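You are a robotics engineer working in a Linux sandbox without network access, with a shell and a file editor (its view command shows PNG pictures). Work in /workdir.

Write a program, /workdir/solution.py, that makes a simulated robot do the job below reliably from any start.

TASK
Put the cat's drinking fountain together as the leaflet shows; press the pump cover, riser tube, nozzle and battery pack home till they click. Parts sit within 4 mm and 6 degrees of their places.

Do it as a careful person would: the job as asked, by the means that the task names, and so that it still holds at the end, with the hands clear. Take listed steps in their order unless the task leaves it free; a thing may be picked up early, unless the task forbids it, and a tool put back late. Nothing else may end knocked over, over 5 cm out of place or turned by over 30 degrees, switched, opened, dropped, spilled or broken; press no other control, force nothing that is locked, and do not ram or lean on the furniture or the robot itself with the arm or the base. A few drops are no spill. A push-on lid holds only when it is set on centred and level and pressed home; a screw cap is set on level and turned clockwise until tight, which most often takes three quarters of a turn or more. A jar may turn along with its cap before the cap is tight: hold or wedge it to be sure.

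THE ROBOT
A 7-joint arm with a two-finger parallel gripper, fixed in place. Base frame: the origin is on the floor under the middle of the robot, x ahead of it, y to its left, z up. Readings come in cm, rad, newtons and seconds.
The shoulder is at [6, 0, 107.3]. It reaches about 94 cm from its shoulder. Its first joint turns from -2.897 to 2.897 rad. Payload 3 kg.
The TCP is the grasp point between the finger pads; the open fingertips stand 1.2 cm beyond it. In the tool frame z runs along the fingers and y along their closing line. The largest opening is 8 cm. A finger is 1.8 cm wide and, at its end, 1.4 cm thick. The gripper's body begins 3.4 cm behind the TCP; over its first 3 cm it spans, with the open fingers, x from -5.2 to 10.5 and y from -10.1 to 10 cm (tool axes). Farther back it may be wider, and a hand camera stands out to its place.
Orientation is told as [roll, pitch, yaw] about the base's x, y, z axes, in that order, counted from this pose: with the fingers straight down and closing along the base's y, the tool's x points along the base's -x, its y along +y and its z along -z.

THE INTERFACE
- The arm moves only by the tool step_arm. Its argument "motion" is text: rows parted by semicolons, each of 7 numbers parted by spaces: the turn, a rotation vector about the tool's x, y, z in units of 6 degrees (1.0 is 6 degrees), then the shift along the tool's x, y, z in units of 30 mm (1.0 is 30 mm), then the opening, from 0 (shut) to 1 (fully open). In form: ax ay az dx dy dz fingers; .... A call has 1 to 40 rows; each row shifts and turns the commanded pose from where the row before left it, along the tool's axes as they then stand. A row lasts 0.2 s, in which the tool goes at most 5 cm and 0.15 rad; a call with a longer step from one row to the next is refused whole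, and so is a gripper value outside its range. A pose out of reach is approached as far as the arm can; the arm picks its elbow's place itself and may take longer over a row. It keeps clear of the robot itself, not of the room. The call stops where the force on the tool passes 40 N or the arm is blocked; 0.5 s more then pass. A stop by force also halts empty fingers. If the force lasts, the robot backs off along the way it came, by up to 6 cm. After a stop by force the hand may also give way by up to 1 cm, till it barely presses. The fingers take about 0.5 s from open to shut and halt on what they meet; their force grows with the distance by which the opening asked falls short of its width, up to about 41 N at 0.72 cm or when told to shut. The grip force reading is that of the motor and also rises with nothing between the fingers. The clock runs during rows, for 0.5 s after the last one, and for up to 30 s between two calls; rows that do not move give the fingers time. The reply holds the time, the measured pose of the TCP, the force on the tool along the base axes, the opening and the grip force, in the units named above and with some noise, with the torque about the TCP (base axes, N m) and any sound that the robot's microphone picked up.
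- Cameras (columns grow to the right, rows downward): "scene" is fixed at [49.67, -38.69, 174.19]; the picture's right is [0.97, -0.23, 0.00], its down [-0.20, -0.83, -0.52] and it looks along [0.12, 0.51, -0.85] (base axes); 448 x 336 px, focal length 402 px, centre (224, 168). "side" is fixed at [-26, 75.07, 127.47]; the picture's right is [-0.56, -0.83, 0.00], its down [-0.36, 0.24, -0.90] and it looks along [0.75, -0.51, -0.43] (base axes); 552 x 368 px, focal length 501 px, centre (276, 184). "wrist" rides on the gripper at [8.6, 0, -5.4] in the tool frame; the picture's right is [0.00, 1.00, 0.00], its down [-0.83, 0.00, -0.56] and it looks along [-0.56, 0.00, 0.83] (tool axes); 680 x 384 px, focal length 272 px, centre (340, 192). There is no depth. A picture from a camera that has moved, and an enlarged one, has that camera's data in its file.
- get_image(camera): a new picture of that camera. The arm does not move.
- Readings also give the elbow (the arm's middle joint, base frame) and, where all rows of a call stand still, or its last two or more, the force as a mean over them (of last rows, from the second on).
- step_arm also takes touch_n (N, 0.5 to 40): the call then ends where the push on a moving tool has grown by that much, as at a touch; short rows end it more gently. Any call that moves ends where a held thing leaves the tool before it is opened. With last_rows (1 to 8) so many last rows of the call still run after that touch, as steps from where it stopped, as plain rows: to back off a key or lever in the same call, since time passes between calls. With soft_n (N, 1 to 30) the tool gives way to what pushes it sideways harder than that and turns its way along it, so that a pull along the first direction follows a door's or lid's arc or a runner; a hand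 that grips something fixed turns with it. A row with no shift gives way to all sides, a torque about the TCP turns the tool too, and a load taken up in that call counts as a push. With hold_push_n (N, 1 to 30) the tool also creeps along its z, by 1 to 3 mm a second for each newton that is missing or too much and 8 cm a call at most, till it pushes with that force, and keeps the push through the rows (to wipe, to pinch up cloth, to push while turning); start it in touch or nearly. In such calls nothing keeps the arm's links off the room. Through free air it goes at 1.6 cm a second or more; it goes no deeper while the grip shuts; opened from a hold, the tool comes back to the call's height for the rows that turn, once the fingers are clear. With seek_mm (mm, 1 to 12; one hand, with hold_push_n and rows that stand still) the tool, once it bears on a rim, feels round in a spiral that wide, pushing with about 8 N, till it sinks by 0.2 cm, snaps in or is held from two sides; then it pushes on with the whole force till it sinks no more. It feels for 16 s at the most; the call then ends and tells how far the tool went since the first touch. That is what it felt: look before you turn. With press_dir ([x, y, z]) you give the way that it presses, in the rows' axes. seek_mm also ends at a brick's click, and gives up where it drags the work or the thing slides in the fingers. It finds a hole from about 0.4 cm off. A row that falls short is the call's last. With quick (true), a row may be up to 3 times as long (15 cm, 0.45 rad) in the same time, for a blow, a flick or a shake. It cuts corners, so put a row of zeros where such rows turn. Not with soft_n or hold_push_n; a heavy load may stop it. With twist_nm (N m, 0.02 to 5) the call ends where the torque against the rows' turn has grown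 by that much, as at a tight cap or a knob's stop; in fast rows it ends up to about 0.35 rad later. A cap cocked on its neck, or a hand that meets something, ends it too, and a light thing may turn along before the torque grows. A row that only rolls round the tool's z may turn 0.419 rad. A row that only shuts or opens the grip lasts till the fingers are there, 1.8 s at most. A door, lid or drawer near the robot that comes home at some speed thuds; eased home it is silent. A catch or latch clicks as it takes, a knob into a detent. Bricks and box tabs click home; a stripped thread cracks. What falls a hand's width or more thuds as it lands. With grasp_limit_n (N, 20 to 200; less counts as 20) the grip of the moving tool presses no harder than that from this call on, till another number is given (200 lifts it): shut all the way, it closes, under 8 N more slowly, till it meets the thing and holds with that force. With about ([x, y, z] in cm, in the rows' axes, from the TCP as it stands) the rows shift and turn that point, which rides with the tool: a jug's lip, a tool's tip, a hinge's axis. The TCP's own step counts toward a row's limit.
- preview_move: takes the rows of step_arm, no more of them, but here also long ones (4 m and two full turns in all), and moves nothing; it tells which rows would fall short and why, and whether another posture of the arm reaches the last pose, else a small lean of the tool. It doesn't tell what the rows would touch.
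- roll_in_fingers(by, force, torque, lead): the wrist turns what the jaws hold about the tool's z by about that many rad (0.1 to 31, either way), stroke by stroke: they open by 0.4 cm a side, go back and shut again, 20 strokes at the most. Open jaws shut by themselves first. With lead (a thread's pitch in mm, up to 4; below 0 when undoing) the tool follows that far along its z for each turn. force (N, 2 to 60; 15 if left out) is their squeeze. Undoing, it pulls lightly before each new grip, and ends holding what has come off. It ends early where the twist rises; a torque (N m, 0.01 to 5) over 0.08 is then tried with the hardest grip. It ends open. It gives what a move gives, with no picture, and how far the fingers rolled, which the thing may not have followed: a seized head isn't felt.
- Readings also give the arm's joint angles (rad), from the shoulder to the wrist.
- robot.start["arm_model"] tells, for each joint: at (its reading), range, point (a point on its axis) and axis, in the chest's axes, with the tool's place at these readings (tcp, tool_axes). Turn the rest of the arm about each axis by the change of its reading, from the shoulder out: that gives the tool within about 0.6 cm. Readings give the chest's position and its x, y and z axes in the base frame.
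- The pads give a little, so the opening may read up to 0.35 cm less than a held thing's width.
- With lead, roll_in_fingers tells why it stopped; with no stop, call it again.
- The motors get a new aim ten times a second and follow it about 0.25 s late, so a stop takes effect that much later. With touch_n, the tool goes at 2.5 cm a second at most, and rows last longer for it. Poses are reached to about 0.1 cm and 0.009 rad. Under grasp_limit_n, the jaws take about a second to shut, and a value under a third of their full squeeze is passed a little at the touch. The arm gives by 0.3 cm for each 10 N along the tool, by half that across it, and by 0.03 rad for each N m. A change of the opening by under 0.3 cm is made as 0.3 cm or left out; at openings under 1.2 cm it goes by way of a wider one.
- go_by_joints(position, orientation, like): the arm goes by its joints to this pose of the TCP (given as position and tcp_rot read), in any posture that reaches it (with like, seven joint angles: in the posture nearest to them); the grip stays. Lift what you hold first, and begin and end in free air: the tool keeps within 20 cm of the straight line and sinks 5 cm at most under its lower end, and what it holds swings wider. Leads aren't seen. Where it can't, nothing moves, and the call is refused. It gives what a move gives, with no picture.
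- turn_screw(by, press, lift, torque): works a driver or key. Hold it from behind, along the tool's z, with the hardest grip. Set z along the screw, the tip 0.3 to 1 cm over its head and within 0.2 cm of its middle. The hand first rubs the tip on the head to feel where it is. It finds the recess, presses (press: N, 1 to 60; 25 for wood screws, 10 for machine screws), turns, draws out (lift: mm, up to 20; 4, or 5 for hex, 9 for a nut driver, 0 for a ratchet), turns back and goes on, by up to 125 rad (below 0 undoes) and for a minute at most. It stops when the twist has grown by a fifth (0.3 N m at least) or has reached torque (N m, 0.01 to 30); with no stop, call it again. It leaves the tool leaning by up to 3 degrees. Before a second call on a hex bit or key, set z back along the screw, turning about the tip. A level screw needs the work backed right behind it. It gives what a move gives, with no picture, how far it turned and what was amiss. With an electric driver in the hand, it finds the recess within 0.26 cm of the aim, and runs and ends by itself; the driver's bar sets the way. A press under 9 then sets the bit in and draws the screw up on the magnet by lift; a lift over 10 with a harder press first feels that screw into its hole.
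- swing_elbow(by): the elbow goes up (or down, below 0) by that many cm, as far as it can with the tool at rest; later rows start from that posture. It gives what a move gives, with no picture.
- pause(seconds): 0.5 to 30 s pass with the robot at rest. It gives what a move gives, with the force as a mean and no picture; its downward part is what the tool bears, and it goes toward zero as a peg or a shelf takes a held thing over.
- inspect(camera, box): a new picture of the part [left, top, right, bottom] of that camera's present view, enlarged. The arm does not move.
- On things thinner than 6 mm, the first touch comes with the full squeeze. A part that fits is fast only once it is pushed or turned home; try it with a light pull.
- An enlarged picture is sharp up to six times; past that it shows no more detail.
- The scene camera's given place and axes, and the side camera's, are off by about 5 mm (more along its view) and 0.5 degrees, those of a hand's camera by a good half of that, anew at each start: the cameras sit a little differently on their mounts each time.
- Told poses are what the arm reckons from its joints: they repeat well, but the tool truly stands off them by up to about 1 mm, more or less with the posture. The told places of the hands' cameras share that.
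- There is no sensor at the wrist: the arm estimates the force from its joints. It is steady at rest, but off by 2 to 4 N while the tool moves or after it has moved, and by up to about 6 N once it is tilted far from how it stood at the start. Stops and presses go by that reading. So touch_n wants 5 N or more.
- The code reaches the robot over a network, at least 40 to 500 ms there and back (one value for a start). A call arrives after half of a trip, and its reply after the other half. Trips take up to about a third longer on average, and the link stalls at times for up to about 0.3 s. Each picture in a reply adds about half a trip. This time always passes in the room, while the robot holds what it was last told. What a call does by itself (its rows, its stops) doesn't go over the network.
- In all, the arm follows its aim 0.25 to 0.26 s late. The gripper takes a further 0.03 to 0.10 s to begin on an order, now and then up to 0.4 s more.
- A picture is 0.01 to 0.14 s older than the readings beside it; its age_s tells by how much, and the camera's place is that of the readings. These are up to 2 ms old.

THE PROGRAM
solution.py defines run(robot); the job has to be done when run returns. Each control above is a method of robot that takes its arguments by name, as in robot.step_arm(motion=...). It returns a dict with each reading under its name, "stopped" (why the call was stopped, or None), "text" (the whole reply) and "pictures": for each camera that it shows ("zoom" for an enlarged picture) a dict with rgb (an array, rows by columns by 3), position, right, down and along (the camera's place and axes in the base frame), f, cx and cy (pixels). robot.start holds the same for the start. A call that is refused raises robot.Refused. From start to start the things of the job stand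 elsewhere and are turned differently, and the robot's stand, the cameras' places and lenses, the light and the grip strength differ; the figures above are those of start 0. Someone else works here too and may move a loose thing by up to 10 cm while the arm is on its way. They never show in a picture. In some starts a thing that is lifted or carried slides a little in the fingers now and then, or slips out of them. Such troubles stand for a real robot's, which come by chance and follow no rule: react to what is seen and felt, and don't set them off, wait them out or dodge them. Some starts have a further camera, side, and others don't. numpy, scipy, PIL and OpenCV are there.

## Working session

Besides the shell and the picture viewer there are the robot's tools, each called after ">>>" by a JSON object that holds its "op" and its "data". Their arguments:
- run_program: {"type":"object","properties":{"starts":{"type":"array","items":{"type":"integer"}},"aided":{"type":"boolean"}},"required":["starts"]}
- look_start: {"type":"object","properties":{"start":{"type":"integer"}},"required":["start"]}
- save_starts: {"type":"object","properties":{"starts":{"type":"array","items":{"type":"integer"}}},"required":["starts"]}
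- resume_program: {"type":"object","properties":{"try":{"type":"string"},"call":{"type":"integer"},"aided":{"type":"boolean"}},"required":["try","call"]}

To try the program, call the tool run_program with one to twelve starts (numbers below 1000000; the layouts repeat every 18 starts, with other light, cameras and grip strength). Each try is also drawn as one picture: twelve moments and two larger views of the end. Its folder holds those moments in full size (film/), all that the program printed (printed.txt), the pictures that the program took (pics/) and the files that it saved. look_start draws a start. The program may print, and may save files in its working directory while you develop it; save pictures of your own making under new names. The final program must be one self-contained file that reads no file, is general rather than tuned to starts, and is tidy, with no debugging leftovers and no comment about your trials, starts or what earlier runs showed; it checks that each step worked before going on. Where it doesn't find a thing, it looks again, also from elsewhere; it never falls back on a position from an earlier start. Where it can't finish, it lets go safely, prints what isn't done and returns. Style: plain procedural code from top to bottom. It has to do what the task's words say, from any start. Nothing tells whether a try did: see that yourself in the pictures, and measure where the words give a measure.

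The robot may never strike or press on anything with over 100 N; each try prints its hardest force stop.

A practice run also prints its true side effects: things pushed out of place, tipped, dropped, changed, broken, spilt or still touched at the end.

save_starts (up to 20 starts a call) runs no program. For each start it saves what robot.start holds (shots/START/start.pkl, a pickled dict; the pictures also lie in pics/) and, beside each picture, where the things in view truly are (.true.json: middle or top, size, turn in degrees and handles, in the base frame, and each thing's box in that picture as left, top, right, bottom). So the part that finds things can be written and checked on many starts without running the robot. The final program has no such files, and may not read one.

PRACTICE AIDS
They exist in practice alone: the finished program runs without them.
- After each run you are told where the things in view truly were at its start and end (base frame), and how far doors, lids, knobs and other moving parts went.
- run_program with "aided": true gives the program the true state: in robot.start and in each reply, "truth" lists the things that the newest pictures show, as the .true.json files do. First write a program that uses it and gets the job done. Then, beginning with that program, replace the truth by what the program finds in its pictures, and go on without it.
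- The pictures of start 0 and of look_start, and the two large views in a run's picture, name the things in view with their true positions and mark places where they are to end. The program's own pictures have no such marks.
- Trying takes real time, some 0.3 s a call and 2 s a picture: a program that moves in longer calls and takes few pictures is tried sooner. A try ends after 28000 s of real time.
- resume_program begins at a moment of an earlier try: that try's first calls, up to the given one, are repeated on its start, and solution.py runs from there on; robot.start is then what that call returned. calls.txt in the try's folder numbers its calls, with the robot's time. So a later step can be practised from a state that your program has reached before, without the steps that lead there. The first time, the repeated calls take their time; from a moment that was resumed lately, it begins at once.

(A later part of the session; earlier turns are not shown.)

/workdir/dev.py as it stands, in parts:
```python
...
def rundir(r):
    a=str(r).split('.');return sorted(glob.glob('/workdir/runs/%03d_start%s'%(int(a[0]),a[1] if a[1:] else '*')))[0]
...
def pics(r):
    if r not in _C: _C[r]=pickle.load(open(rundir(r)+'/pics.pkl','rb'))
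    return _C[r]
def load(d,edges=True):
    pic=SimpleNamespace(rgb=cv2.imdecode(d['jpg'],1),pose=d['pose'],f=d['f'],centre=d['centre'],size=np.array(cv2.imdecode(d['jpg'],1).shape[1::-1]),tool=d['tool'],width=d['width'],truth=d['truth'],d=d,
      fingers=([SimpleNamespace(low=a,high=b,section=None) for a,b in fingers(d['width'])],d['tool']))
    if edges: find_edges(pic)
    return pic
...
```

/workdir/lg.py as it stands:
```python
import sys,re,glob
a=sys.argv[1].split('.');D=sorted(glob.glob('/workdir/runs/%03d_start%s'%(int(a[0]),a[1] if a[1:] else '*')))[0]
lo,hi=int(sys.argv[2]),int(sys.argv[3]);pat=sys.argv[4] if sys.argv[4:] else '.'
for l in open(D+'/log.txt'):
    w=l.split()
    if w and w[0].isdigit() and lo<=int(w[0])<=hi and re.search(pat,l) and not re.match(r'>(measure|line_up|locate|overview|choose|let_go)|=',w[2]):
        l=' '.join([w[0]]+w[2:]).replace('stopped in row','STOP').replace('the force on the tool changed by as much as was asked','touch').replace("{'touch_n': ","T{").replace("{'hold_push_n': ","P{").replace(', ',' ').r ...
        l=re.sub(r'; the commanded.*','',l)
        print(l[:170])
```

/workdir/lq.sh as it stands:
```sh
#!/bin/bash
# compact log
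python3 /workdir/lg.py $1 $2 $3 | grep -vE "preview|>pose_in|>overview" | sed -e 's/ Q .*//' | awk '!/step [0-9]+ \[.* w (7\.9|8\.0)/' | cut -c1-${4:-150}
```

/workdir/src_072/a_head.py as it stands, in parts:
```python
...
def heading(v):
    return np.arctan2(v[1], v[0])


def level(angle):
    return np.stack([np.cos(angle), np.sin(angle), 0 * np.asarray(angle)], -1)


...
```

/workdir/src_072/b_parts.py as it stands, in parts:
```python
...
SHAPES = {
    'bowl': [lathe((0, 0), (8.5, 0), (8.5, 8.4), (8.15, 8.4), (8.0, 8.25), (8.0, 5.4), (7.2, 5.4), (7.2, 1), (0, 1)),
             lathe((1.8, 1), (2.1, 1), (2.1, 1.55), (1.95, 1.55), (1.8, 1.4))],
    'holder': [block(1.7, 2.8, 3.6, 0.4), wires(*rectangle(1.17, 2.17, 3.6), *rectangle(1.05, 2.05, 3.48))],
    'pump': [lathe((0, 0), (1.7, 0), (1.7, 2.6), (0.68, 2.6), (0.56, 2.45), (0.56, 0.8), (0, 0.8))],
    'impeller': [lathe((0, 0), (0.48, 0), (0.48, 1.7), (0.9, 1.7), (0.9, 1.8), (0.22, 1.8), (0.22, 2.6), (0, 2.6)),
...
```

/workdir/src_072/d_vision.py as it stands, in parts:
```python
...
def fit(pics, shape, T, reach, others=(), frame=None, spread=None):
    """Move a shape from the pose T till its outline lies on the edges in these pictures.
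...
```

```bash
cd /workdir && cat bw.py; cat dev.py; cat > bw2.py <<'E'
exec(open('/workdir/dev.py').read())
import pickle,glob
def one(r):
    P=pickle.load(open(rundir(r)+'/pics.pkl','rb'));last=None
    for i,p in enumerate(P):
        t=[x for x in p['truth'] or [] if x['name']=='cat fountain bowl']
        if t:
            t=t[0];v=(round(t['centre'][0],1),round(t['centre'][1],1),t['yaw'])
            if v!=last: print(r,i,p['call'],p['where'][-40:],p['held'],v)
            last=v
for r in sys.argv[1:]:
    for k in ([r] if '.' in r else sorted(['%s.%s'%(r,d.split('start')[-1]) for d in glob.glob('/workdir/runs/%03d_*'%int(r))],key=lambda x:int(x.split('.')[1]))): one(k)
E
python3 bw2.py 72
```

```text
exec(open('/workdir/dev.py').read())
for r in sys.argv[1:]:
    P=pickle.load(open(rundir(r)+'/pics.pkl','rb'));last=[None,None]
    for i,d in enumerate(P):
        t={x['name']:x for x in d.get('truth') or []}
        s=list(last)
        if 'cat fountain bowl' in t: s[0]=(tuple(t['cat fountain bowl']['centre'][:2]),t['cat fountain bowl']['yaw'])
        if 'filter basket' in t: s[1]=t['filter basket']['yaw']
        if s!=last: print(r,i,d['call'],d['where'],d['held'],s);last=s
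import glob,pickle,sys,time
for f in sorted(glob.glob('/workdir/src/[a-z]_*.py')): exec(compile(open(f).read(),f,'exec'))
from PIL import Image
NAMES={'cat fountain bowl':'bowl','fountain pump':'pump','impeller':'impeller','pump cover':'cover','foam sleeve':'sleeve','riser tube':'riser','filter basket':'basket','carbon filter':'filter','steel drinking dish':'dish','flower spout':'flower','nozzle':'nozzle','battery pack':'battery','small drying block':'block','fountain leaflet':'leaflet'}
def old(f,c=np.zeros(6),w=None):
    d=pickle.load(open(f,'rb'));p=d['pic'];tool=np.eye(4);tool[:3,:3]=d['R'];tool[:3,3]=d['p']
    A=np.array([p['right'],p['down'],p['along']]).T;A=Rotation.from_matrix(A).as_matrix()
    T=np.eye(4);T[:3,:3]=Rotation.from_rotvec(d['R']@c[3:6]).as_matrix()@A;T[:3,3]=p['position']+d['R']@c[:3]
    w=d.get('w',8) if w is None else w
    pic=SimpleNamespace(rgb=p['rgb'],pose=T,f=p['f'],centre=np.array([p['cx'],p['cy']])-.5,tool=tool,width=w,fingers=([SimpleNamespace(low=a,high=b,section=None) for a,b in fingers(w)],tool),truth=d.get('truth'))
    find_edges(pic);return pic
def overlay(pic,things,edges=False,sc=1,text=None):
    im=cv2.resize(pic.rgb,None,fx=sc,fy=sc,interpolation=cv2.INTER_CUBIC).copy()
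    if edges:
        for u,v in pic.edges.data[:,:2]: im[int(np.clip((v+.5)*sc,0,im.shape[0]-1)),int(np.clip((u+.5)*sc,0,im.shape[1]-1))]=(0,255,255)
    for k,(sh,T) in enumerate(things):
        pts,_=shown(pic,sh,T,[t for j,t in enumerate(things) if j!=k])
        for u,v in project(pic,apply(T,pts)): cv2.circle(im,(int(((u+.5)*sc-.5)*16),int(((v+.5)*sc-.5)*16)),14,(255,0,0),-1,cv2.LINE_AA,4)
    if text: cv2.putText(im,text,(3,14),0,.5,(255,255,0),1)
    return im
def sheet(ims,out,cols=3,sc=1.):
    h,w=ims[0].shape[:2];ims=[cv2.resize(i,(int(w*sc),int(h*sc)),interpolation=cv2.INTER_AREA) for i in ims]
    while len(ims)%cols: ims.append(ims[0]*0)
    Image.fromarray(np.vstack([np.hstack(ims[i:i+cols]) for i in range(0,len(ims),cols)])).save(out)
def bowl_truth(t):
    b=[x for x in t if x['name']=='cat fountain bowl'][0];y=np.radians(b['yaw']);return np.array([*b['centre'][:2],74])-1.8*level(y),y
np.set_printoptions(precision=3,suppress=True,linewidth=170)
def rundir(r):
    a=str(r).split('.');return sorted(glob.glob('/workdir/runs/%03d_start%s'%(int(a[0]),a[1] if a[1:] else '*')))[0]
_C={}
def pics(r):
    if r not in _C: _C[r]=pickle.load(open(rundir(r)+'/pics.pkl','rb'))
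    return _C[r]
def load(d,edges=True):
    pic=SimpleNamespace(rgb=cv2.imdecode(d['jpg'],1),pose=d['pose'],f=d['f'],centre=d['centre'],size=np.array(cv2.imdecode(d['jpg'],1).shape[1::-1]),tool=d['tool'],width=d['width'],truth=d['truth'],d=d,
      fingers=([SimpleNamespace(low=a,high=b,section=None) for a,b in fingers(d['width'])],d['tool']))
    if edges: find_edges(pic)
    return pic
import json
def rawpics(r):
    out=[]
    for f in sorted(x for x in glob.glob(rundir(r)+'/pics/*.png') if '/000_' not in x and ('wrist' in x or 'zoom' in x)): out.append(f)
    return out
def loadraw(f,r,w=8):
    j=json.load(open(f[:-3]+'json'));j0=json.load(open('/workdir/start0/pics/000_wrist.json'))
    mount=inv(pose((40.18,-14.36,107.59),(0,0,.002))@DOWN)@camera_of(j0);T=camera_of(j);tool=T@inv(mount)
    pic=SimpleNamespace(rgb=cv2.imread(f)[...,::-1].copy(),pose=T,f=j['f'],centre=np.array([j['cx'],j['cy']])-.5,size=np.array(cv2.imread(f).shape[1::-1]),tool=tool,width=w,fingers=([SimpleNamespace(low=a,high=b,section=None) for a,b in fingers(w)],tool))
    find_edges(pic);return pic
def true_start(n):
    t={}
    for f in glob.glob('/workdir/shots/%d/pics/*.true.json'%n):
        j=json.load(open(f));j=j if isinstance(j,list) else j.get('things',j)
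        for x in j: t[(x['name'],tuple(x.get('centre') or x.get('middle')))]=x
    return list(t.values())
72.1 0 3 find_bowl/overview None (25.4, 61.2, -92.0)
72.8 0 3 find_bowl/overview None (72.6, 22.7, 179.0)
72.13 0 3 find_bowl/overview None (43.4, 17.7, 41.0)
72.16 0 3 find_bowl/overview None (20.5, 48.2, 2.0)
72.17 0 3 find_bowl/overview None (23.1, 46.6, 65.0)
72.21 0 3 find_bowl/overview None (31.6, 54.0, 2.0)
72.21 76 391 advance/check_seated None (31.3, 54.5, 5.0)
72.21 247 1273 check_bowl/overview None (12.2, 58.3, -96.0)
72.27 0 3 find_bowl/overview None (58.9, -26.9, -93.0)
72.29 0 3 find_bowl/overview None (18.8, 56.8, -93.0)
```

```bash
cd /workdir && ./lq.sh 72.21 1186 1283 170
```

```text
1186 fit#233 dish q0.92 d [-0.04 -0.01 0 ] [ 0 0 -0.] ERR [-0.26 -0.04 0.04] tilt 0.0/0
1186 >examine battery
1195 fit#236 battery q0.77 d [-0.07 0.13 -0.01] [ 0.5 0.2 83.4] ERR [-0.14 0.04 0.01] tilt 0.5/0
1195 >advance battery
1196 grip True ([12.83 66.71 79.92 -0.0 -0.15 0.0 -0.01] (5.5 4.0))
1196 >pick battery
1197 step 14 [12.85 66.73 84.96] [-0.003 -0.147 1.452] F [-1.3 -1.0 0.5] w 5.54 0.1
1198 fit#237 battery q0.77 d [ 0.04 0.01 0 ] [0 0 -0.5] ERR [-0.12 0.06 0.02] tilt 0.0/0
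1199 step 1 [12.86 66.77 82.98] [-0.002 -0.149 1.443] F [-1.8 0.3 -0.2] w 5.54 0.0
1200 step 7 T{7} [12.88 66.76 79.99] [-0.002 -0.149 1.445] F [-3.1 0.8 1.2] w 5.54 0.2
1201 step 1 {'grasp_limit_n': 20} [12.85 66.76 80.01] [0.0 -0.149 1.443] F [-3.4 0.7 1.2] w 3.98 19.6
1202 step 1 {'grasp_limit_n': 200} [12.86 66.76 80.0] [0.0 -0.149 1.443] F [-3.2 0.7 1.2] w 3.95 38.4
1203 step 3 [12.85 66.76 82.53] [0.0 -0.149 1.443] F [-1.9 -0.3 -1.2] w 3.95 37.9
1203 >insert battery
1205 step 4 [12.92 66.7 95.28] [0.0 -0.147 1.443] F [-1.4 -0.6 -1.1] w 3.95 38.7
1206 step 14 [40.18 54.41 95.29] [-0.004 -0.15 -3.117] F [-3.4 -0.6 -2.0] w 3.95 37.8
1207 step 21 T{8} [40.08 54.39 85.08] [-0.004 -0.152 -3.119] F [-2.4 -0.6 -0.6] w 3.95 38.3
1208 fit#238 battery q0.72 d [ 0.05 -0.01 0.07] [0.2 1.6 0.3] ERR [-0.25 0.1 0.04] tilt 1.4/0
1208 fit#238 holder q0.35 d [-0.27 0.43 0 ] [0 0 2.8]
1209 step 1 [40.22 54.47 84.43] [0.004 -0.178 -3.11] F [-2.4 -1.2 -0.6] w 3.95 38.2
1210 fit#239 battery q0.73 d [ 0.01 -0.02 0 ] [0.3 0.2 0.8] ERR [-0.2 0.04 -0.04] tilt 0.1/2
1210 fit#239 holder q0.37 d [-0.26 0.41 0 ] [0 0 2.9]
1211 step 1 [40.34 54.37 84.39] [0.004 -0.178 -3.095] F [-3.0 -1.6 -0.5] w 3.95 38.5
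1212 fit#240 battery q0.72 d [0 0 -0.] [ 0.1 0 0 ] ERR [-0.23 0.08 -0.03] tilt 0.2/2
1212 fit#240 holder q0.42 d [-0.29 0.44 0 ] [0 0 3.]
1213 step 1 [40.01 54.81 84.4] [0.004 -0.176 -3.046] F [-2.0 -1.3 -1.0] w 3.95 38.3
1213 >bring_home battery
1214 step 17 T{6} [39.97 54.88 83.63] [0.004 -0.178 -3.047] F [-1.9 -1.0 1.5] w 3.95 37.7 STOP 7: touch
1215 step 13 T{6} [39.96 54.85 83.63] [0.005 -0.176 -3.047] F [-1.4 -2.4 0.7] w 3.95 38.2 STOP 4: touch
1216 step 10 P{10 'seek_mm': 3} [39.98 55.24 81.89] [-0.021 -0.171 -3.046] F [-1.3 -2.3 0.8] w 3.95 38.5 STOP 10: it sank and bears again or is held from two sides
1217 step 10 P{12} [39.99 55.27 81.85] [-0.018 -0.173 -3.047] F [-4.5 -6.6 10.6] w 3.95 37.8
1218 step 10 P{17} [39.98 55.22 81.77] [-0.021 -0.169 -3.045] F [-2.9 -4.8 16.2] w 3.95 37.8
1219 step 10 P{22} [39.95 55.24 81.05] [-0.02 -0.164 -3.046] F [-4.9 -1.4 21.1] w 3.95 38.3 snap
1220 step 1 [39.93 55.22 81.05] [-0.021 -0.162 -3.044] F [-1.4 2.0 9.5] w 3.95 38.0
1221 step 1 [39.95 55.21 81.05] [-0.023 -0.164 -3.044] F [-0.9 3.5 4.8] w 3.95 38.4
1222 step 1 [39.95 55.2 81.06] [-0.024 -0.166 -3.044] F [-0.5 4.0 2.6] w 3.95 38.3
1223 step 1 [39.94 55.2 81.04] [-0.024 -0.164 -3.042] F [-2.2 -1.2 0.9] w 5.25 0.1
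1224 step 3 [39.92 55.06 83.43] [-0.019 -0.171 -3.044] F [-1.6 -1.0 -0.6] w 5.25 0.1
1225 step 1 [39.9 55.22 83.57] [-0.025 -0.164 -3.044] F [-1.4 -1.1 -1.1] w 5.25 0.2
1226 step 2 [39.95 55.2 87.6] [-0.026 -0.164 -3.044] F [-1.8 -1.2 -0.1] w 5.25 0.1
1226 >check_seated battery
1228 fit#241 battery q0.77 d [0.01 0.38 0.11] [-0.4 1.2 1.7] ERR [-0.02 -0.0 0.03] tilt 1.2/2
1228 ! it does not seem to sit home
1228 ! it does not seem to sit home
1228 >get_clear
1230 >check_bowl
1233 fit#242 dish q0.92 d [-0.01 -0.02 0 ] [ 0 0 -0.] ERR [-0.22 -0.05 0.04] tilt 0.0/0
1233 >examine battery
1242 fit#245 battery q0.87 d [-0.23 0.12 -0.04] [1.1 2. 5.4] ERR [-0.14 0.07 -0.02] tilt 2.3/2
1242 >advance battery
1243 grip True ([39.95 55.22 81.05 0.28 0.18 -0.0 2.22] (5.5 4.0))
1243 >pick battery
1244 step 5 [39.86 55.16 86.06] [-0.026 -0.331 -3.04] F [-1.0 -0.3 0.0] w 5.5 0.0
1245 fit#246 battery q0.78 d [ 0.02 -0.01 0 ] [0 0 -0.] ERR [-0.12 0.05 -0.02] tilt 2.3/2
1246 step 1 [39.92 55.19 84.05] [-0.024 -0.335 -3.042] F [-2.3 -1.4 0.7] w 5.5 0.1
1247 step 6 T{7} [39.91 55.19 81.1] [-0.024 -0.333 -3.04] F [-2.5 -2.2 0.2] w 5.5 0.1
1248 step 1 {'grasp_limit_n': 20} [39.89 55.19 81.06] [-0.019 -0.339 -3.042] F [-2.8 -1.2 -0.4] w 3.98 18.4
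1249 step 1 {'grasp_limit_n': 200} [39.89 55.19 81.06] [-0.019 -0.339 -3.042] F [-2.8 -1.1 -0.5] w 3.95 37.9
1250 step 3 [39.86 55.15 83.56] [-0.019 -0.325 -3.042] F [-3.9 -0.6 -11.1] w 3.98 38.9
1250 >insert battery
1252 step 2 [39.99 55.16 90.72] [-0.021 -0.326 -3.044] F [-2.3 -0.9 -11.4] w 4.0 38.5
1253 step 1 [39.83 54.92 90.77] [-0.012 -0.309 -3.063] F [-1.9 2.0 -10.0] w 4.0 39.2
1254 step 1 [39.93 54.77 90.68] [0.002 -0.307 -3.058] F [-0.8 2.3 -8.4] w 4.0 39.0
1255 step 12 T{8} [40.11 54.7 90.53] [0.005 -0.307 -3.056] F [-2.0 0.2 -8.5] w 4.0 38.6 STOP 3: touch
1256 step 11 T{8} [40.27 54.71 90.36] [0.007 -0.307 -3.056] F [-2.6 -0.7 -6.5] w 4.0 38.7 STOP 3: touch
1257 step 11 T{8} [40.27 54.74 90.36] [0.0 -0.307 -3.06] F [-1.1 -0.7 -6.9] w 4.0 38.9 STOP 3: touch
1257 ! something is in the way
1257 ! something is in the way
1257 >get_clear
1258 step 4 [40.1 54.72 95.08] [0.007 -0.298 -3.054] F [-0.5 -0.5 -16.4] w 4.0 38.9
1259 step 1 [40.2 54.72 95.4] [0.0 -0.31 -3.061] F [-2.1 -2.1 -14.8] w 4.0 38.7
1259 >put_down
1261 step 14 [12.98 66.69 95.3] [0.0 -0.304 1.461] F [-1.8 -1.2 -15.9] w 4.0 39.2
1262 step 25 T{8} [12.96 66.65 94.68] [0.0 -0.302 1.462] F [-0.9 -0.7 -14.5] w 4.0 39.2 STOP 3: touch
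1263 step 24 T{8} [12.97 66.63 94.69] [0.0 -0.304 1.461] F [-0.3 -1.4 -15.1] w 4.0 38.9 STOP 2: touch
1263 ! something is in the way
1264 step 40 T{6} [13.01 66.61 94.69] [0.002 -0.302 1.461] F [-2.9 -1.5 -13.7] w 4.0 38.9 STOP 2: touch
1265 step 40 T{6} [13.01 66.61 94.7] [0.0 -0.304 1.461] F [-2.8 -2.0 -12.9] w 4.0 38.6 STOP 2: touch
1266 step 1 [12.84 66.65 94.63] [0.002 -0.302 1.462] F [-1.5 -0.5 0.9] w 5.31 0.1 thud
1267 step 3 [12.89 66.68 97.17] [0.002 -0.304 1.461] F [-0.9 -0.7 -0.4] w 5.31 0.0
1268 step 2 [12.89 66.64 101.15] [0.002 -0.302 1.461] F [-1.7 0.1 -0.6] w 5.31 0.1
1269 step 1 [12.86 66.65 101.16] [0.002 -0.304 1.461] F [-2.0 0.1 -0.4] w 6.3 0.1
1270 step 4 [12.9 66.64 106.13] [0.002 -0.304 1.461] F [-1.5 -0.5 -1.6] w 6.3 0.2
1270 >check_bowl
1273 fit#247 dish q0.03 d [-0.6 0.25 0 ] [ 0 0 -0.] ERR [16.49 -5.38 0.04] tilt 0.0/0
1273 fit#247 dish q0.43 d [-15.56 5.44 0 ] [0 0 0.] ERR [1.53 -0.19 0.04] tilt 0.0/0
1283 fit#250 dish q0.65 d [-1.71 0.18 0 ] [ 0 0 0.] ERR [-0.18 -0.01 0.04] tilt 0.0/0
1283 >examine battery
```

```bash
cd /workdir && cat > st_q.py <<'E'
exec(open('/workdir/dev.py').read())
import collections
Q=collections.defaultdict(list)
for r in sys.argv[1:]:
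  for D in sorted(glob.glob('/workdir/runs/%03d_*'%int(r))):
    try: P=pickle.load(open(D+'/pics.pkl','rb'))
    except Exception: continue
    for i,p in enumerate(P):
        if 'line_up' in p['where'] and len(p['fits'])>1:
            f=p['fits'][-1]
            if f['kind']!=p['held']: Q[(p['held'],f['kind'])].append((round(f['q'],2),round(norm((f['T']-f['T0'])[:2,3]),2),D[-11:].strip('/s')+':%d'%i))
for k,v in Q.items():
    v=[x for x in v if 'start21' not in x[2] or k[0]!='battery']
    q=np.array([x[0] for x in v]);d=np.array([x[1] for x in v])
    print(k,len(v),'q',np.percentile(q,[0,10,50,100]),'d',np.percentile(d,[50,90,100]),sorted(v)[:3])
E
python3 st_q.py 70 72; cat t_pd.py | head -30
```

```text
('pump', 'bowl') 15 q [0.47  0.504 0.54  0.58 ] d [0.06  0.098 0.11 ] [(np.float64(0.47), np.float64(0.0), '072_start27:16'), (np.float64(0.5), np.float64(0.08), '072_start27:17'), (np.float64(0.51), np.float64(0.05), '072_start16:16')]
('impeller', 'pump') 25 q [0.62  0.688 0.73  0.78 ] d [0.03 0.06 0.07] [(np.float64(0.62), np.float64(0.01), '072_start17:22'), (np.float64(0.68), np.float64(0.02), '072_start13:23'), (np.float64(0.68), np.float64(0.02), '072_start21:22')]
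('cover', 'pump') 19 q [0.6   0.636 0.7   0.81 ] d [0.04  0.082 0.09 ] [(np.float64(0.6), np.float64(0.06), '072_start21:27'), (np.float64(0.62), np.float64(0.08), '070_start15:44'), (np.float64(0.64), np.float64(0.07), '072_start17:27')]
('sleeve', 'cover') 22 q [0.56  0.623 0.71  0.89 ] d [0.05  0.099 0.12 ] [(np.float64(0.56), np.float64(0.05), '072_start13:36'), (np.float64(0.61), np.float64(0.05), '072_start1:34'), (np.float64(0.62), np.float64(0.04), '070_start15:50')]
('riser', 'cover') 17 q [0.57  0.616 0.68  0.72 ] d [0.05 0.06 0.08] [(np.float64(0.57), np.float64(0.06), '072_start16:60'), (np.float64(0.61), np.float64(0.05), '072_start29:58'), (np.float64(0.62), np.float64(0.04), '072_start21:45')]
('filter', 'basket') 62 q [0.36  0.451 0.525 0.69 ] d [0.05  0.129 0.26 ] [(np.float64(0.36), np.float64(0.02), '072_start17:72'), (np.float64(0.39), np.float64(0.05), '070_start15:93'), (np.float64(0.41), np.float64(0.04), '072_start17:71')]
('flower', 'riser') 15 q [0.59 0.69 0.82 0.94] d [0.05  0.242 0.31 ] [(np.float64(0.59), np.float64(0.01), '070_start15:108'), (np.float64(0.67), np.float64(0.05), '070_start15:107'), (np.float64(0.72), np.float64(0.03), '072_start29:94')]
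('nozzle', 'riser') 17 q [0.72  0.736 0.78  0.85 ] d [0.03 0.05 0.07] [(np.float64(0.72), np.float64(0.02), '072_start17:91'), (np.float64(0.73), np.float64(0.01), '072_start27:88'), (np.float64(0.74), np.float64(0.02), '072_start17:90')]
('battery', 'holder') 24 q [0.57  0.613 0.71  0.77 ] d [0.04 0.09 0.22] [(np.float64(0.57), np.float64(0.02), '072_start17:103'), (np.float64(0.61), np.float64(0.0), '072_start13:116'), (np.float64(0.61), np.float64(0.07), '072_start13:114')]
exec(open('dev.py').read())
def state(r,i):
    P=pics(r);d=P[i]
    job.shoulder=np.array([6,0,107.3]);job.table=d['table'];job.middle=d['middle'];job.leaflet=d['leaflet'];job.tool=job.aim=d['tool']
    job.things=[SimpleNamespace(kind=k,pose=T,fitted=f,width=2,mishaps=0) for k,T,f in d['things']]
    job.held=[t for t in job.things if t.kind==d['held'] and not t.fitted][0] if d['held'] else None
    job.hold=inv(d['tool'])@d['fits'][0]['T'];job.toward=bearing(job.middle);job.opening=0;job.random=np.random.default_rng(0)
    job.views=[]
    for e in P:
        if e['where'].startswith('survey'):
            p=load(e,False);find_colours(p);job.views.append(SimpleNamespace(pose=p.pose,f=p.f,centre=p.centre,size=p.size,table=p.masks['table']))
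if __name__=='__main__':
  for r,i,w in (('63.8',42,1.4),('63.17',96,4)):
    state(r,i);thing=job.held;thing.width=w
    maps, radius, rest = relief(thing), LOOKS[thing.kind][2], rest_for(thing.kind, job.hold)
    spots = np.array([on_table(r, job.toward + a) for r in np.arange(34, 68, 3.0) for a in np.arange(-1.5, 1.5, 3.5 / r)])
    rings = spots[:, None] + np.vstack([ring(r, 0, 16) for r in np.arange(0.5, radius + 3, 1.0)])
    free = (maps[1][lookup(maps[1], cells(rings))].max(1) == 0) & (bare(rings[:, -16:]).mean(1) > 0.9)
    spots = spots[free & (norm(spots - named('bowl').pose[:3, 3], axis=1) > 20)]
    print(len(spots),'tilt',tilt_of(rest))
    h=pose((0,0,job.table))@rest@inv(job.hold)
    print('hand',h,'body',apply(h,HAND)[:,2].min()-job.table,'fing',apply(h,box_points(fingers(w+1.5),.6))[:,2].min()-job.table,apply(h,box_points(fingers(2),.6))[:,2].min()-job.table)
```

```bash
cd /workdir && cat > t_h.py <<'E'
exec(open('dev.py').read())
P=pics('72.21');n=0
for i,d in enumerate(P):
    if 'line_up' in d['where'] and d['held']=='battery' and len(d['fits'])>1:
        n+=1
        if n%9!=1: continue
        f=d['fits'][-1];pic=load(d);oth=[(SHAPES[k],T) for k,T in f['others'] if k]
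        T,q=fit([pic],SHAPES['holder'],f['T0'],(1.3,1.3,0,0,0,.15),oth)
        print(i,round(f['q'],2),round(q,2),T[:2,3],np.degrees(heading(T[:3,0])).round(1))
print(np.array([31.3,54.5])+8.6*level(np.radians(5))[:2])
E
python3 t_h.py
```

```text
108 0.29 0.59 [39.739 55.314] 3.8
117 0.29 0.65 [39.73  55.306] 4.3
126 0.33 0.62 [39.734 55.314] 4.1
141 0.31 0.62 [39.742 55.318] 4.1
156 0.31 0.6 [39.761 55.323] 4.2
165 0.28 0.59 [39.746 55.31 ] 4.1
192 0.3 0.6 [39.778 55.319] 4.1
201 0.32 0.51 [39.731 55.375] 5.2
216 0.33 0.6 [39.766 55.32 ] 4.1
225 0.32 0.62 [39.771 55.311] 4.1
240 0.42 0.66 [39.768 55.322] 4.4
[39.867 55.25 ]
```

```bash
cd /workdir && grep -l "" runs/06[3-9]_*/log.txt runs/07*/log.txt 2>/dev/null | wc -l; for f in runs/06[3-9]_*/log.txt runs/07*/log.txt; do grep -H "passed its limit" $f | cut -c1-150 | sed 's/log.txt//' ; done; grep -h "grip True" runs/07*/log.txt | wc -l; for f in runs/07[02]*/log.txt; do grep -A4 ">advance dish" $f | grep "grip True" | cut -c1-120; grep -A8 ">bring_home dish" $f | grep -c seek_mm; done
```

```text
27
runs/063_start10/: 213  346.4  step 7 {'touch_n': 6} [40.48, -9.91, 75.87] [-0.002, -0.005, -0.276] F [-0.2, 1.2, 3.1] w 1.26 32.4  stopped in 
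runs/063_start14/: 191  229.0    step 1  [-15.36, 37.32, 80.5] [0.002, 0.002, 2.505] F [-1.3, 0.5, 1.4] w 2.33 0.7  stopped in row 1: the force
runs/063_start15/: 247  307.7    step 1  [60.31, 9.55, 80.57] [-0.002, -0.005, 0.278] F [-0.7, 0.2, 0.7] w 1.32 27.8  stopped in row 1: the for
runs/063_start16/: 221  268.8    step 1  [38.57, 58.56, 80.6] [0.002, 0.0, 1.15] F [-1.1, -0.4, 0.5] w 1.34 26.8  stopped in row 1: the force o
runs/065_start16/:   9  271.6 step 1 {'grasp_limit_n': 200} [38.59, 58.57, 80.61] [0.002, -0.002, 1.047] F [-1.2, 0.0, 1.5] w 1.31 27.4  stoppe
runs/065_start16/: 516  748.2 step 1 {'grasp_limit_n': 200} [41.09, 57.09, 80.62] [0.0, 0.002, 1.021] F [0.1, -1.0, 2.1] w 1.31 26.8  stopped i
runs/066_start16/:  27  290.8 step 1 {'grasp_limit_n': 200} [38.67, 58.52, 79.41] [0.002, -0.002, 1.075] F [-1.8, -0.8, 0.9] w 2.22 2.7  stoppe
runs/066_start16/:  96  353.4 step 1 {'grasp_limit_n': 200} [38.35, 58.51, 79.81] [0.002, 0.0, 1.028] F [-0.9, -0.9, 2.6] w 1.34 26.8  stopped 
runs/066_start16/: 162  414.6 step 1 {'grasp_limit_n': 200} [38.24, 58.38, 79.67] [0.0, -0.002, 1.121] F [-0.9, 0.1, 0.7] w 1.34 27.0  stopped 
runs/066_start16/: 276  520.1 step 1 {'grasp_limit_n': 200} [37.93, 58.52, 79.61] [0.002, -0.003, 1.08] F [-0.6, -1.1, 1.4] w 1.34 27.3  stoppe
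runs/066_start16/: 312  554.7 step 1 {'grasp_limit_n': 200} [38.1, 58.49, 79.56] [0.0, -0.002, 1.035] F [-0.9, -0.5, 1.2] w 1.34 27.5  stopped 
runs/066_start16/: 408  642.5 step 1 {'grasp_limit_n': 200} [37.86, 58.39, 79.43] [0.004, -0.003, 1.081] F [-2.0, -1.3, 0.7] w 1.81 3.9  stoppe
runs/066_start16/: 453  683.9 step 1 {'grasp_limit_n': 200} [38.03, 58.72, 80.05] [0.002, -0.012, 1.063] F [0.3, -0.7, 6.5] w 1.34 27.1  stoppe
runs/066_start16/: 777  985.5 step 1 {'grasp_limit_n': 200} [38.11, 58.89, 79.11] [0.004, -0.005, 1.092] F [-2.5, -2.2, 9.4] w 1.34 27.0  stopp
runs/066_start16/: 810 1016.0 step 1 {'grasp_limit_n': 200} [38.08, 59.0, 79.85] [0.003, -0.002, 1.093] F [-1.3, 0.5, 1.2] w 1.34 26.6  stopped
runs/066_start16/: 885 1085.6 step 1 {'grasp_limit_n': 200} [38.18, 58.96, 80.12] [0.004, -0.007, 1.103] F [-0.9, -1.2, -0.4] w 1.34 27.3  stop
runs/066_start16/: 906 1105.2 step 1 {'grasp_limit_n': 200} [38.11, 58.94, 80.12] [0.004, -0.007, 1.121] F [-1.6, 0.0, 0.9] w 1.34 27.2  stoppe
runs/066_start16/: 957 1152.7 step 1 {'grasp_limit_n': 200} [38.55, 59.45, 80.33] [0.0, -0.007, 1.059] F [-2.2, -0.6, 0.4] w 1.34 27.1  stopped
runs/066_start16/: 984 1177.5 step 1 {'grasp_limit_n': 200} [38.57, 59.68, 80.63] [0.002, -0.014, 1.07] F [-0.5, -2.4, 2.7] w 1.34 27.2  stoppe
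runs/066_start16/:1023 1212.9 step 1 {'grasp_limit_n': 200} [38.69, 59.73, 79.83] [-0.004, -0.003, 1.14] F [-0.5, -0.4, -1.7] w 2.06 5.0  stopp
runs/067_start16/: 829 1020.1 step 1 {'grasp_limit_n': 200} [38.49, 58.82, 79.23] [0.003, -0.002, 0.555] F [-1.4, -1.0, 0.9] w 1.34 26.9  stopp
runs/067_start16/:1039 1217.0 step 1 {'grasp_limit_n': 200} [38.28, 59.27, 79.31] [0.002, -0.006, 1.014] F [0.2, -1.0, 3.2] w 1.34 26.2  stoppe
runs/070_start10/: 169  244.0   step 7 {'touch_n': 7} [35.79, -10.72, 75.42] [-0.004, -0.248, -1.589] F [-0.9, 0.1, 1.4] w 3.13 0.2  stopped in
runs/072_start21/: 213  299.8    step 1 {'grasp_limit_n': 20} [-6.6, 41.2, 79.4] [0.0, 0.005, 2.18] F [-1.0, -1.0, 1.2] w 1.34 17.6  stopped in
runs/072_start21/: 387  558.1    step 1  [29.46, 54.11, 83.93] [0.003, -0.459, 0.815] F [0.3, -0.8, 0.7] w 3.88 0.1  stopped in row 1: the forc
runs/072_start21/: 803 1380.4    step 10 {'hold_push_n': 10, 'seek_mm': 3} [40.35, 54.43, 83.32] [0.016, -0.037, -3.094] F [-1.6, -0.6, 1.1] w 
192
 357  531.3  grip True ([57.22, -60.95, 76.12, 0.01, -0.15, 0.0, 0.09], (4.5, 3.0))
0
 439  545.4  grip True ([81.28, 31.88, 76.13, 0.06, -0.45, 0.0, 0.12], (4.5, 3.0))
0
 446  493.2  grip True ([55.34, 63.27, 76.19, -0.04, -0.3, 0.0, -0.12], (4.5, 3.0))
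0
0
 345  405.8  grip True ([57.13, 68.13, 76.2, 0.05, -0.45, 0.0, 0.12], (4.5, 3.0))
1
 373  491.3  grip True ([88.64, 5.18, 76.23, -0.03, -0.45, 0.0, 3.08], (4.5, 3.0))
0
 410  503.9  grip True ([55.35, 63.28, 76.19, -0.04, -0.3, 0.0, -0.12], (4.5, 3.0))
0
 339  400.2  grip True ([51.08, 69.21, 76.17, 0.02, -0.45, 0.0, 0.05], (4.5, 3.0))
1
 367  521.5  grip True ([62.28, 61.84, 76.23, -0.02, -0.45, 0.0, -0.05], (4.5, 3.0))
1
 366  435.9  grip True ([61.64, -51.89, 76.14, -0.01, -0.15, 0.0, -0.03], (4.5, 3.0))
0
 408  486.9  grip True ([45.38, 67.72, 76.14, 0.0, -0.15, 0.0, 0.0], (4.5, 3.0))
0
 351  494.9  grip True ([84.22, -12.51, 76.09, -0.02, -0.15, 0.0, -0.1], (4.5, 3.0))
0
```

```bash
cd /workdir && ls runs/072_start21 | head; ls runs | tail -5; tail -5 runs/072_start21/printed.txt; sed -n '385,389p' runs/072_start21/calls.txt | cut -c1-400; ./lq.sh 70.10 160 176 200
```

```text
calls.txt
film
film.png
log.txt
pics
pics.pkl
printed.txt
solution.py
072_start17
072_start21
072_start27
072_start29
072_start8
While getting clear: something is in the way.
The battery: it is not to be found.
The battery: it is not to be found.
Not fitted: battery.
calls 1549 pics 336 cpu 219 t 2803.1
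385 553.5 s step_arm
386 557.3 s step_arm
387 558.1 s step_arm
388 559.6 s step_arm
389 560.9 s step_arm
163 fit#41 riser q0.72 d [-0.28 -0.07 0 ] [0 0 -2.6] ERR [0.04 -0.08 0.06] tilt 94.0/94
163 fit#41 riser q0.46 d [-0.01 0 0 ] [ 0 0 -1.5] ERR [0.04 -0.02 0.06] tilt 94.0/94
163 >advance riser
164 grip True ([35.68 -10.81 75.49 -0.24 -0.08 0.0 -1.24] (np.float64(3.0999999999999996) 1.4))
164 >pick riser
165 step 11 [35.68 -10.71 80.87] [0.0 -0.25 -1.591] F [-0.1 0.3 1.8] w 3.13 0.0
166 step 1 [35.76 -10.67 80.45] [-0.002 -0.248 -1.588] F [-0.9 0.2 1.2] w 3.13 0.1
167 fit#42 riser q0.81 d [0.03 0.03 0 ] [0 0 -0.1] ERR [0.08 -0.05 0.06] tilt 94.0/94
167 fit#42 riser q0.40 d [ 0.07 -0.15 0 ] [0 0 -0.5] ERR [0.07 -0.24 0.06] tilt 94.0/94
168 step 1 [35.78 -10.68 78.45] [-0.002 -0.25 -1.588] F [-0.5 0.6 1.0] w 3.13 0.0
169 step 7 T{7} [35.79 -10.72 75.42] [-0.004 -0.248 -1.589] F [-0.9 0.1 1.4] w 3.13 0.2 STOP 7: the force on the tool passed its limit at 40 N (the readings are from afte
170 step 1 {'grasp_limit_n': 20} [35.79 -10.72 75.43] [-0.004 -0.248 -1.589] F [-0.9 0.3 1.5] w 1.33 18.7
171 step 1 {'grasp_limit_n': 200} [35.79 -10.72 75.43] [-0.004 -0.248 -1.589] F [-1.1 0.2 1.7] w 1.3 32.5
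172 step 3 [35.8 -10.7 77.88] [-0.004 -0.248 -1.587] F [-1.1 1.6 -1.2] w 1.3 32.6
173 step 2 [35.81 -10.73 81.95] [-0.004 -0.248 -1.589] F [-0.3 0.4 0.2] w 1.3 32.0
174 fit#43 riser q0.83 d [-0.11 -0.01 -0.02] [0 0.1 0.2] ERR [0.09 -0.07 0.0] tilt 93.9/94
174 >put_down
176 step 1 [35.76 -10.74 85.5] [-0.004 -0.248 -1.589] F [-0.7 0.8 0.2] w 1.3 32.1
```

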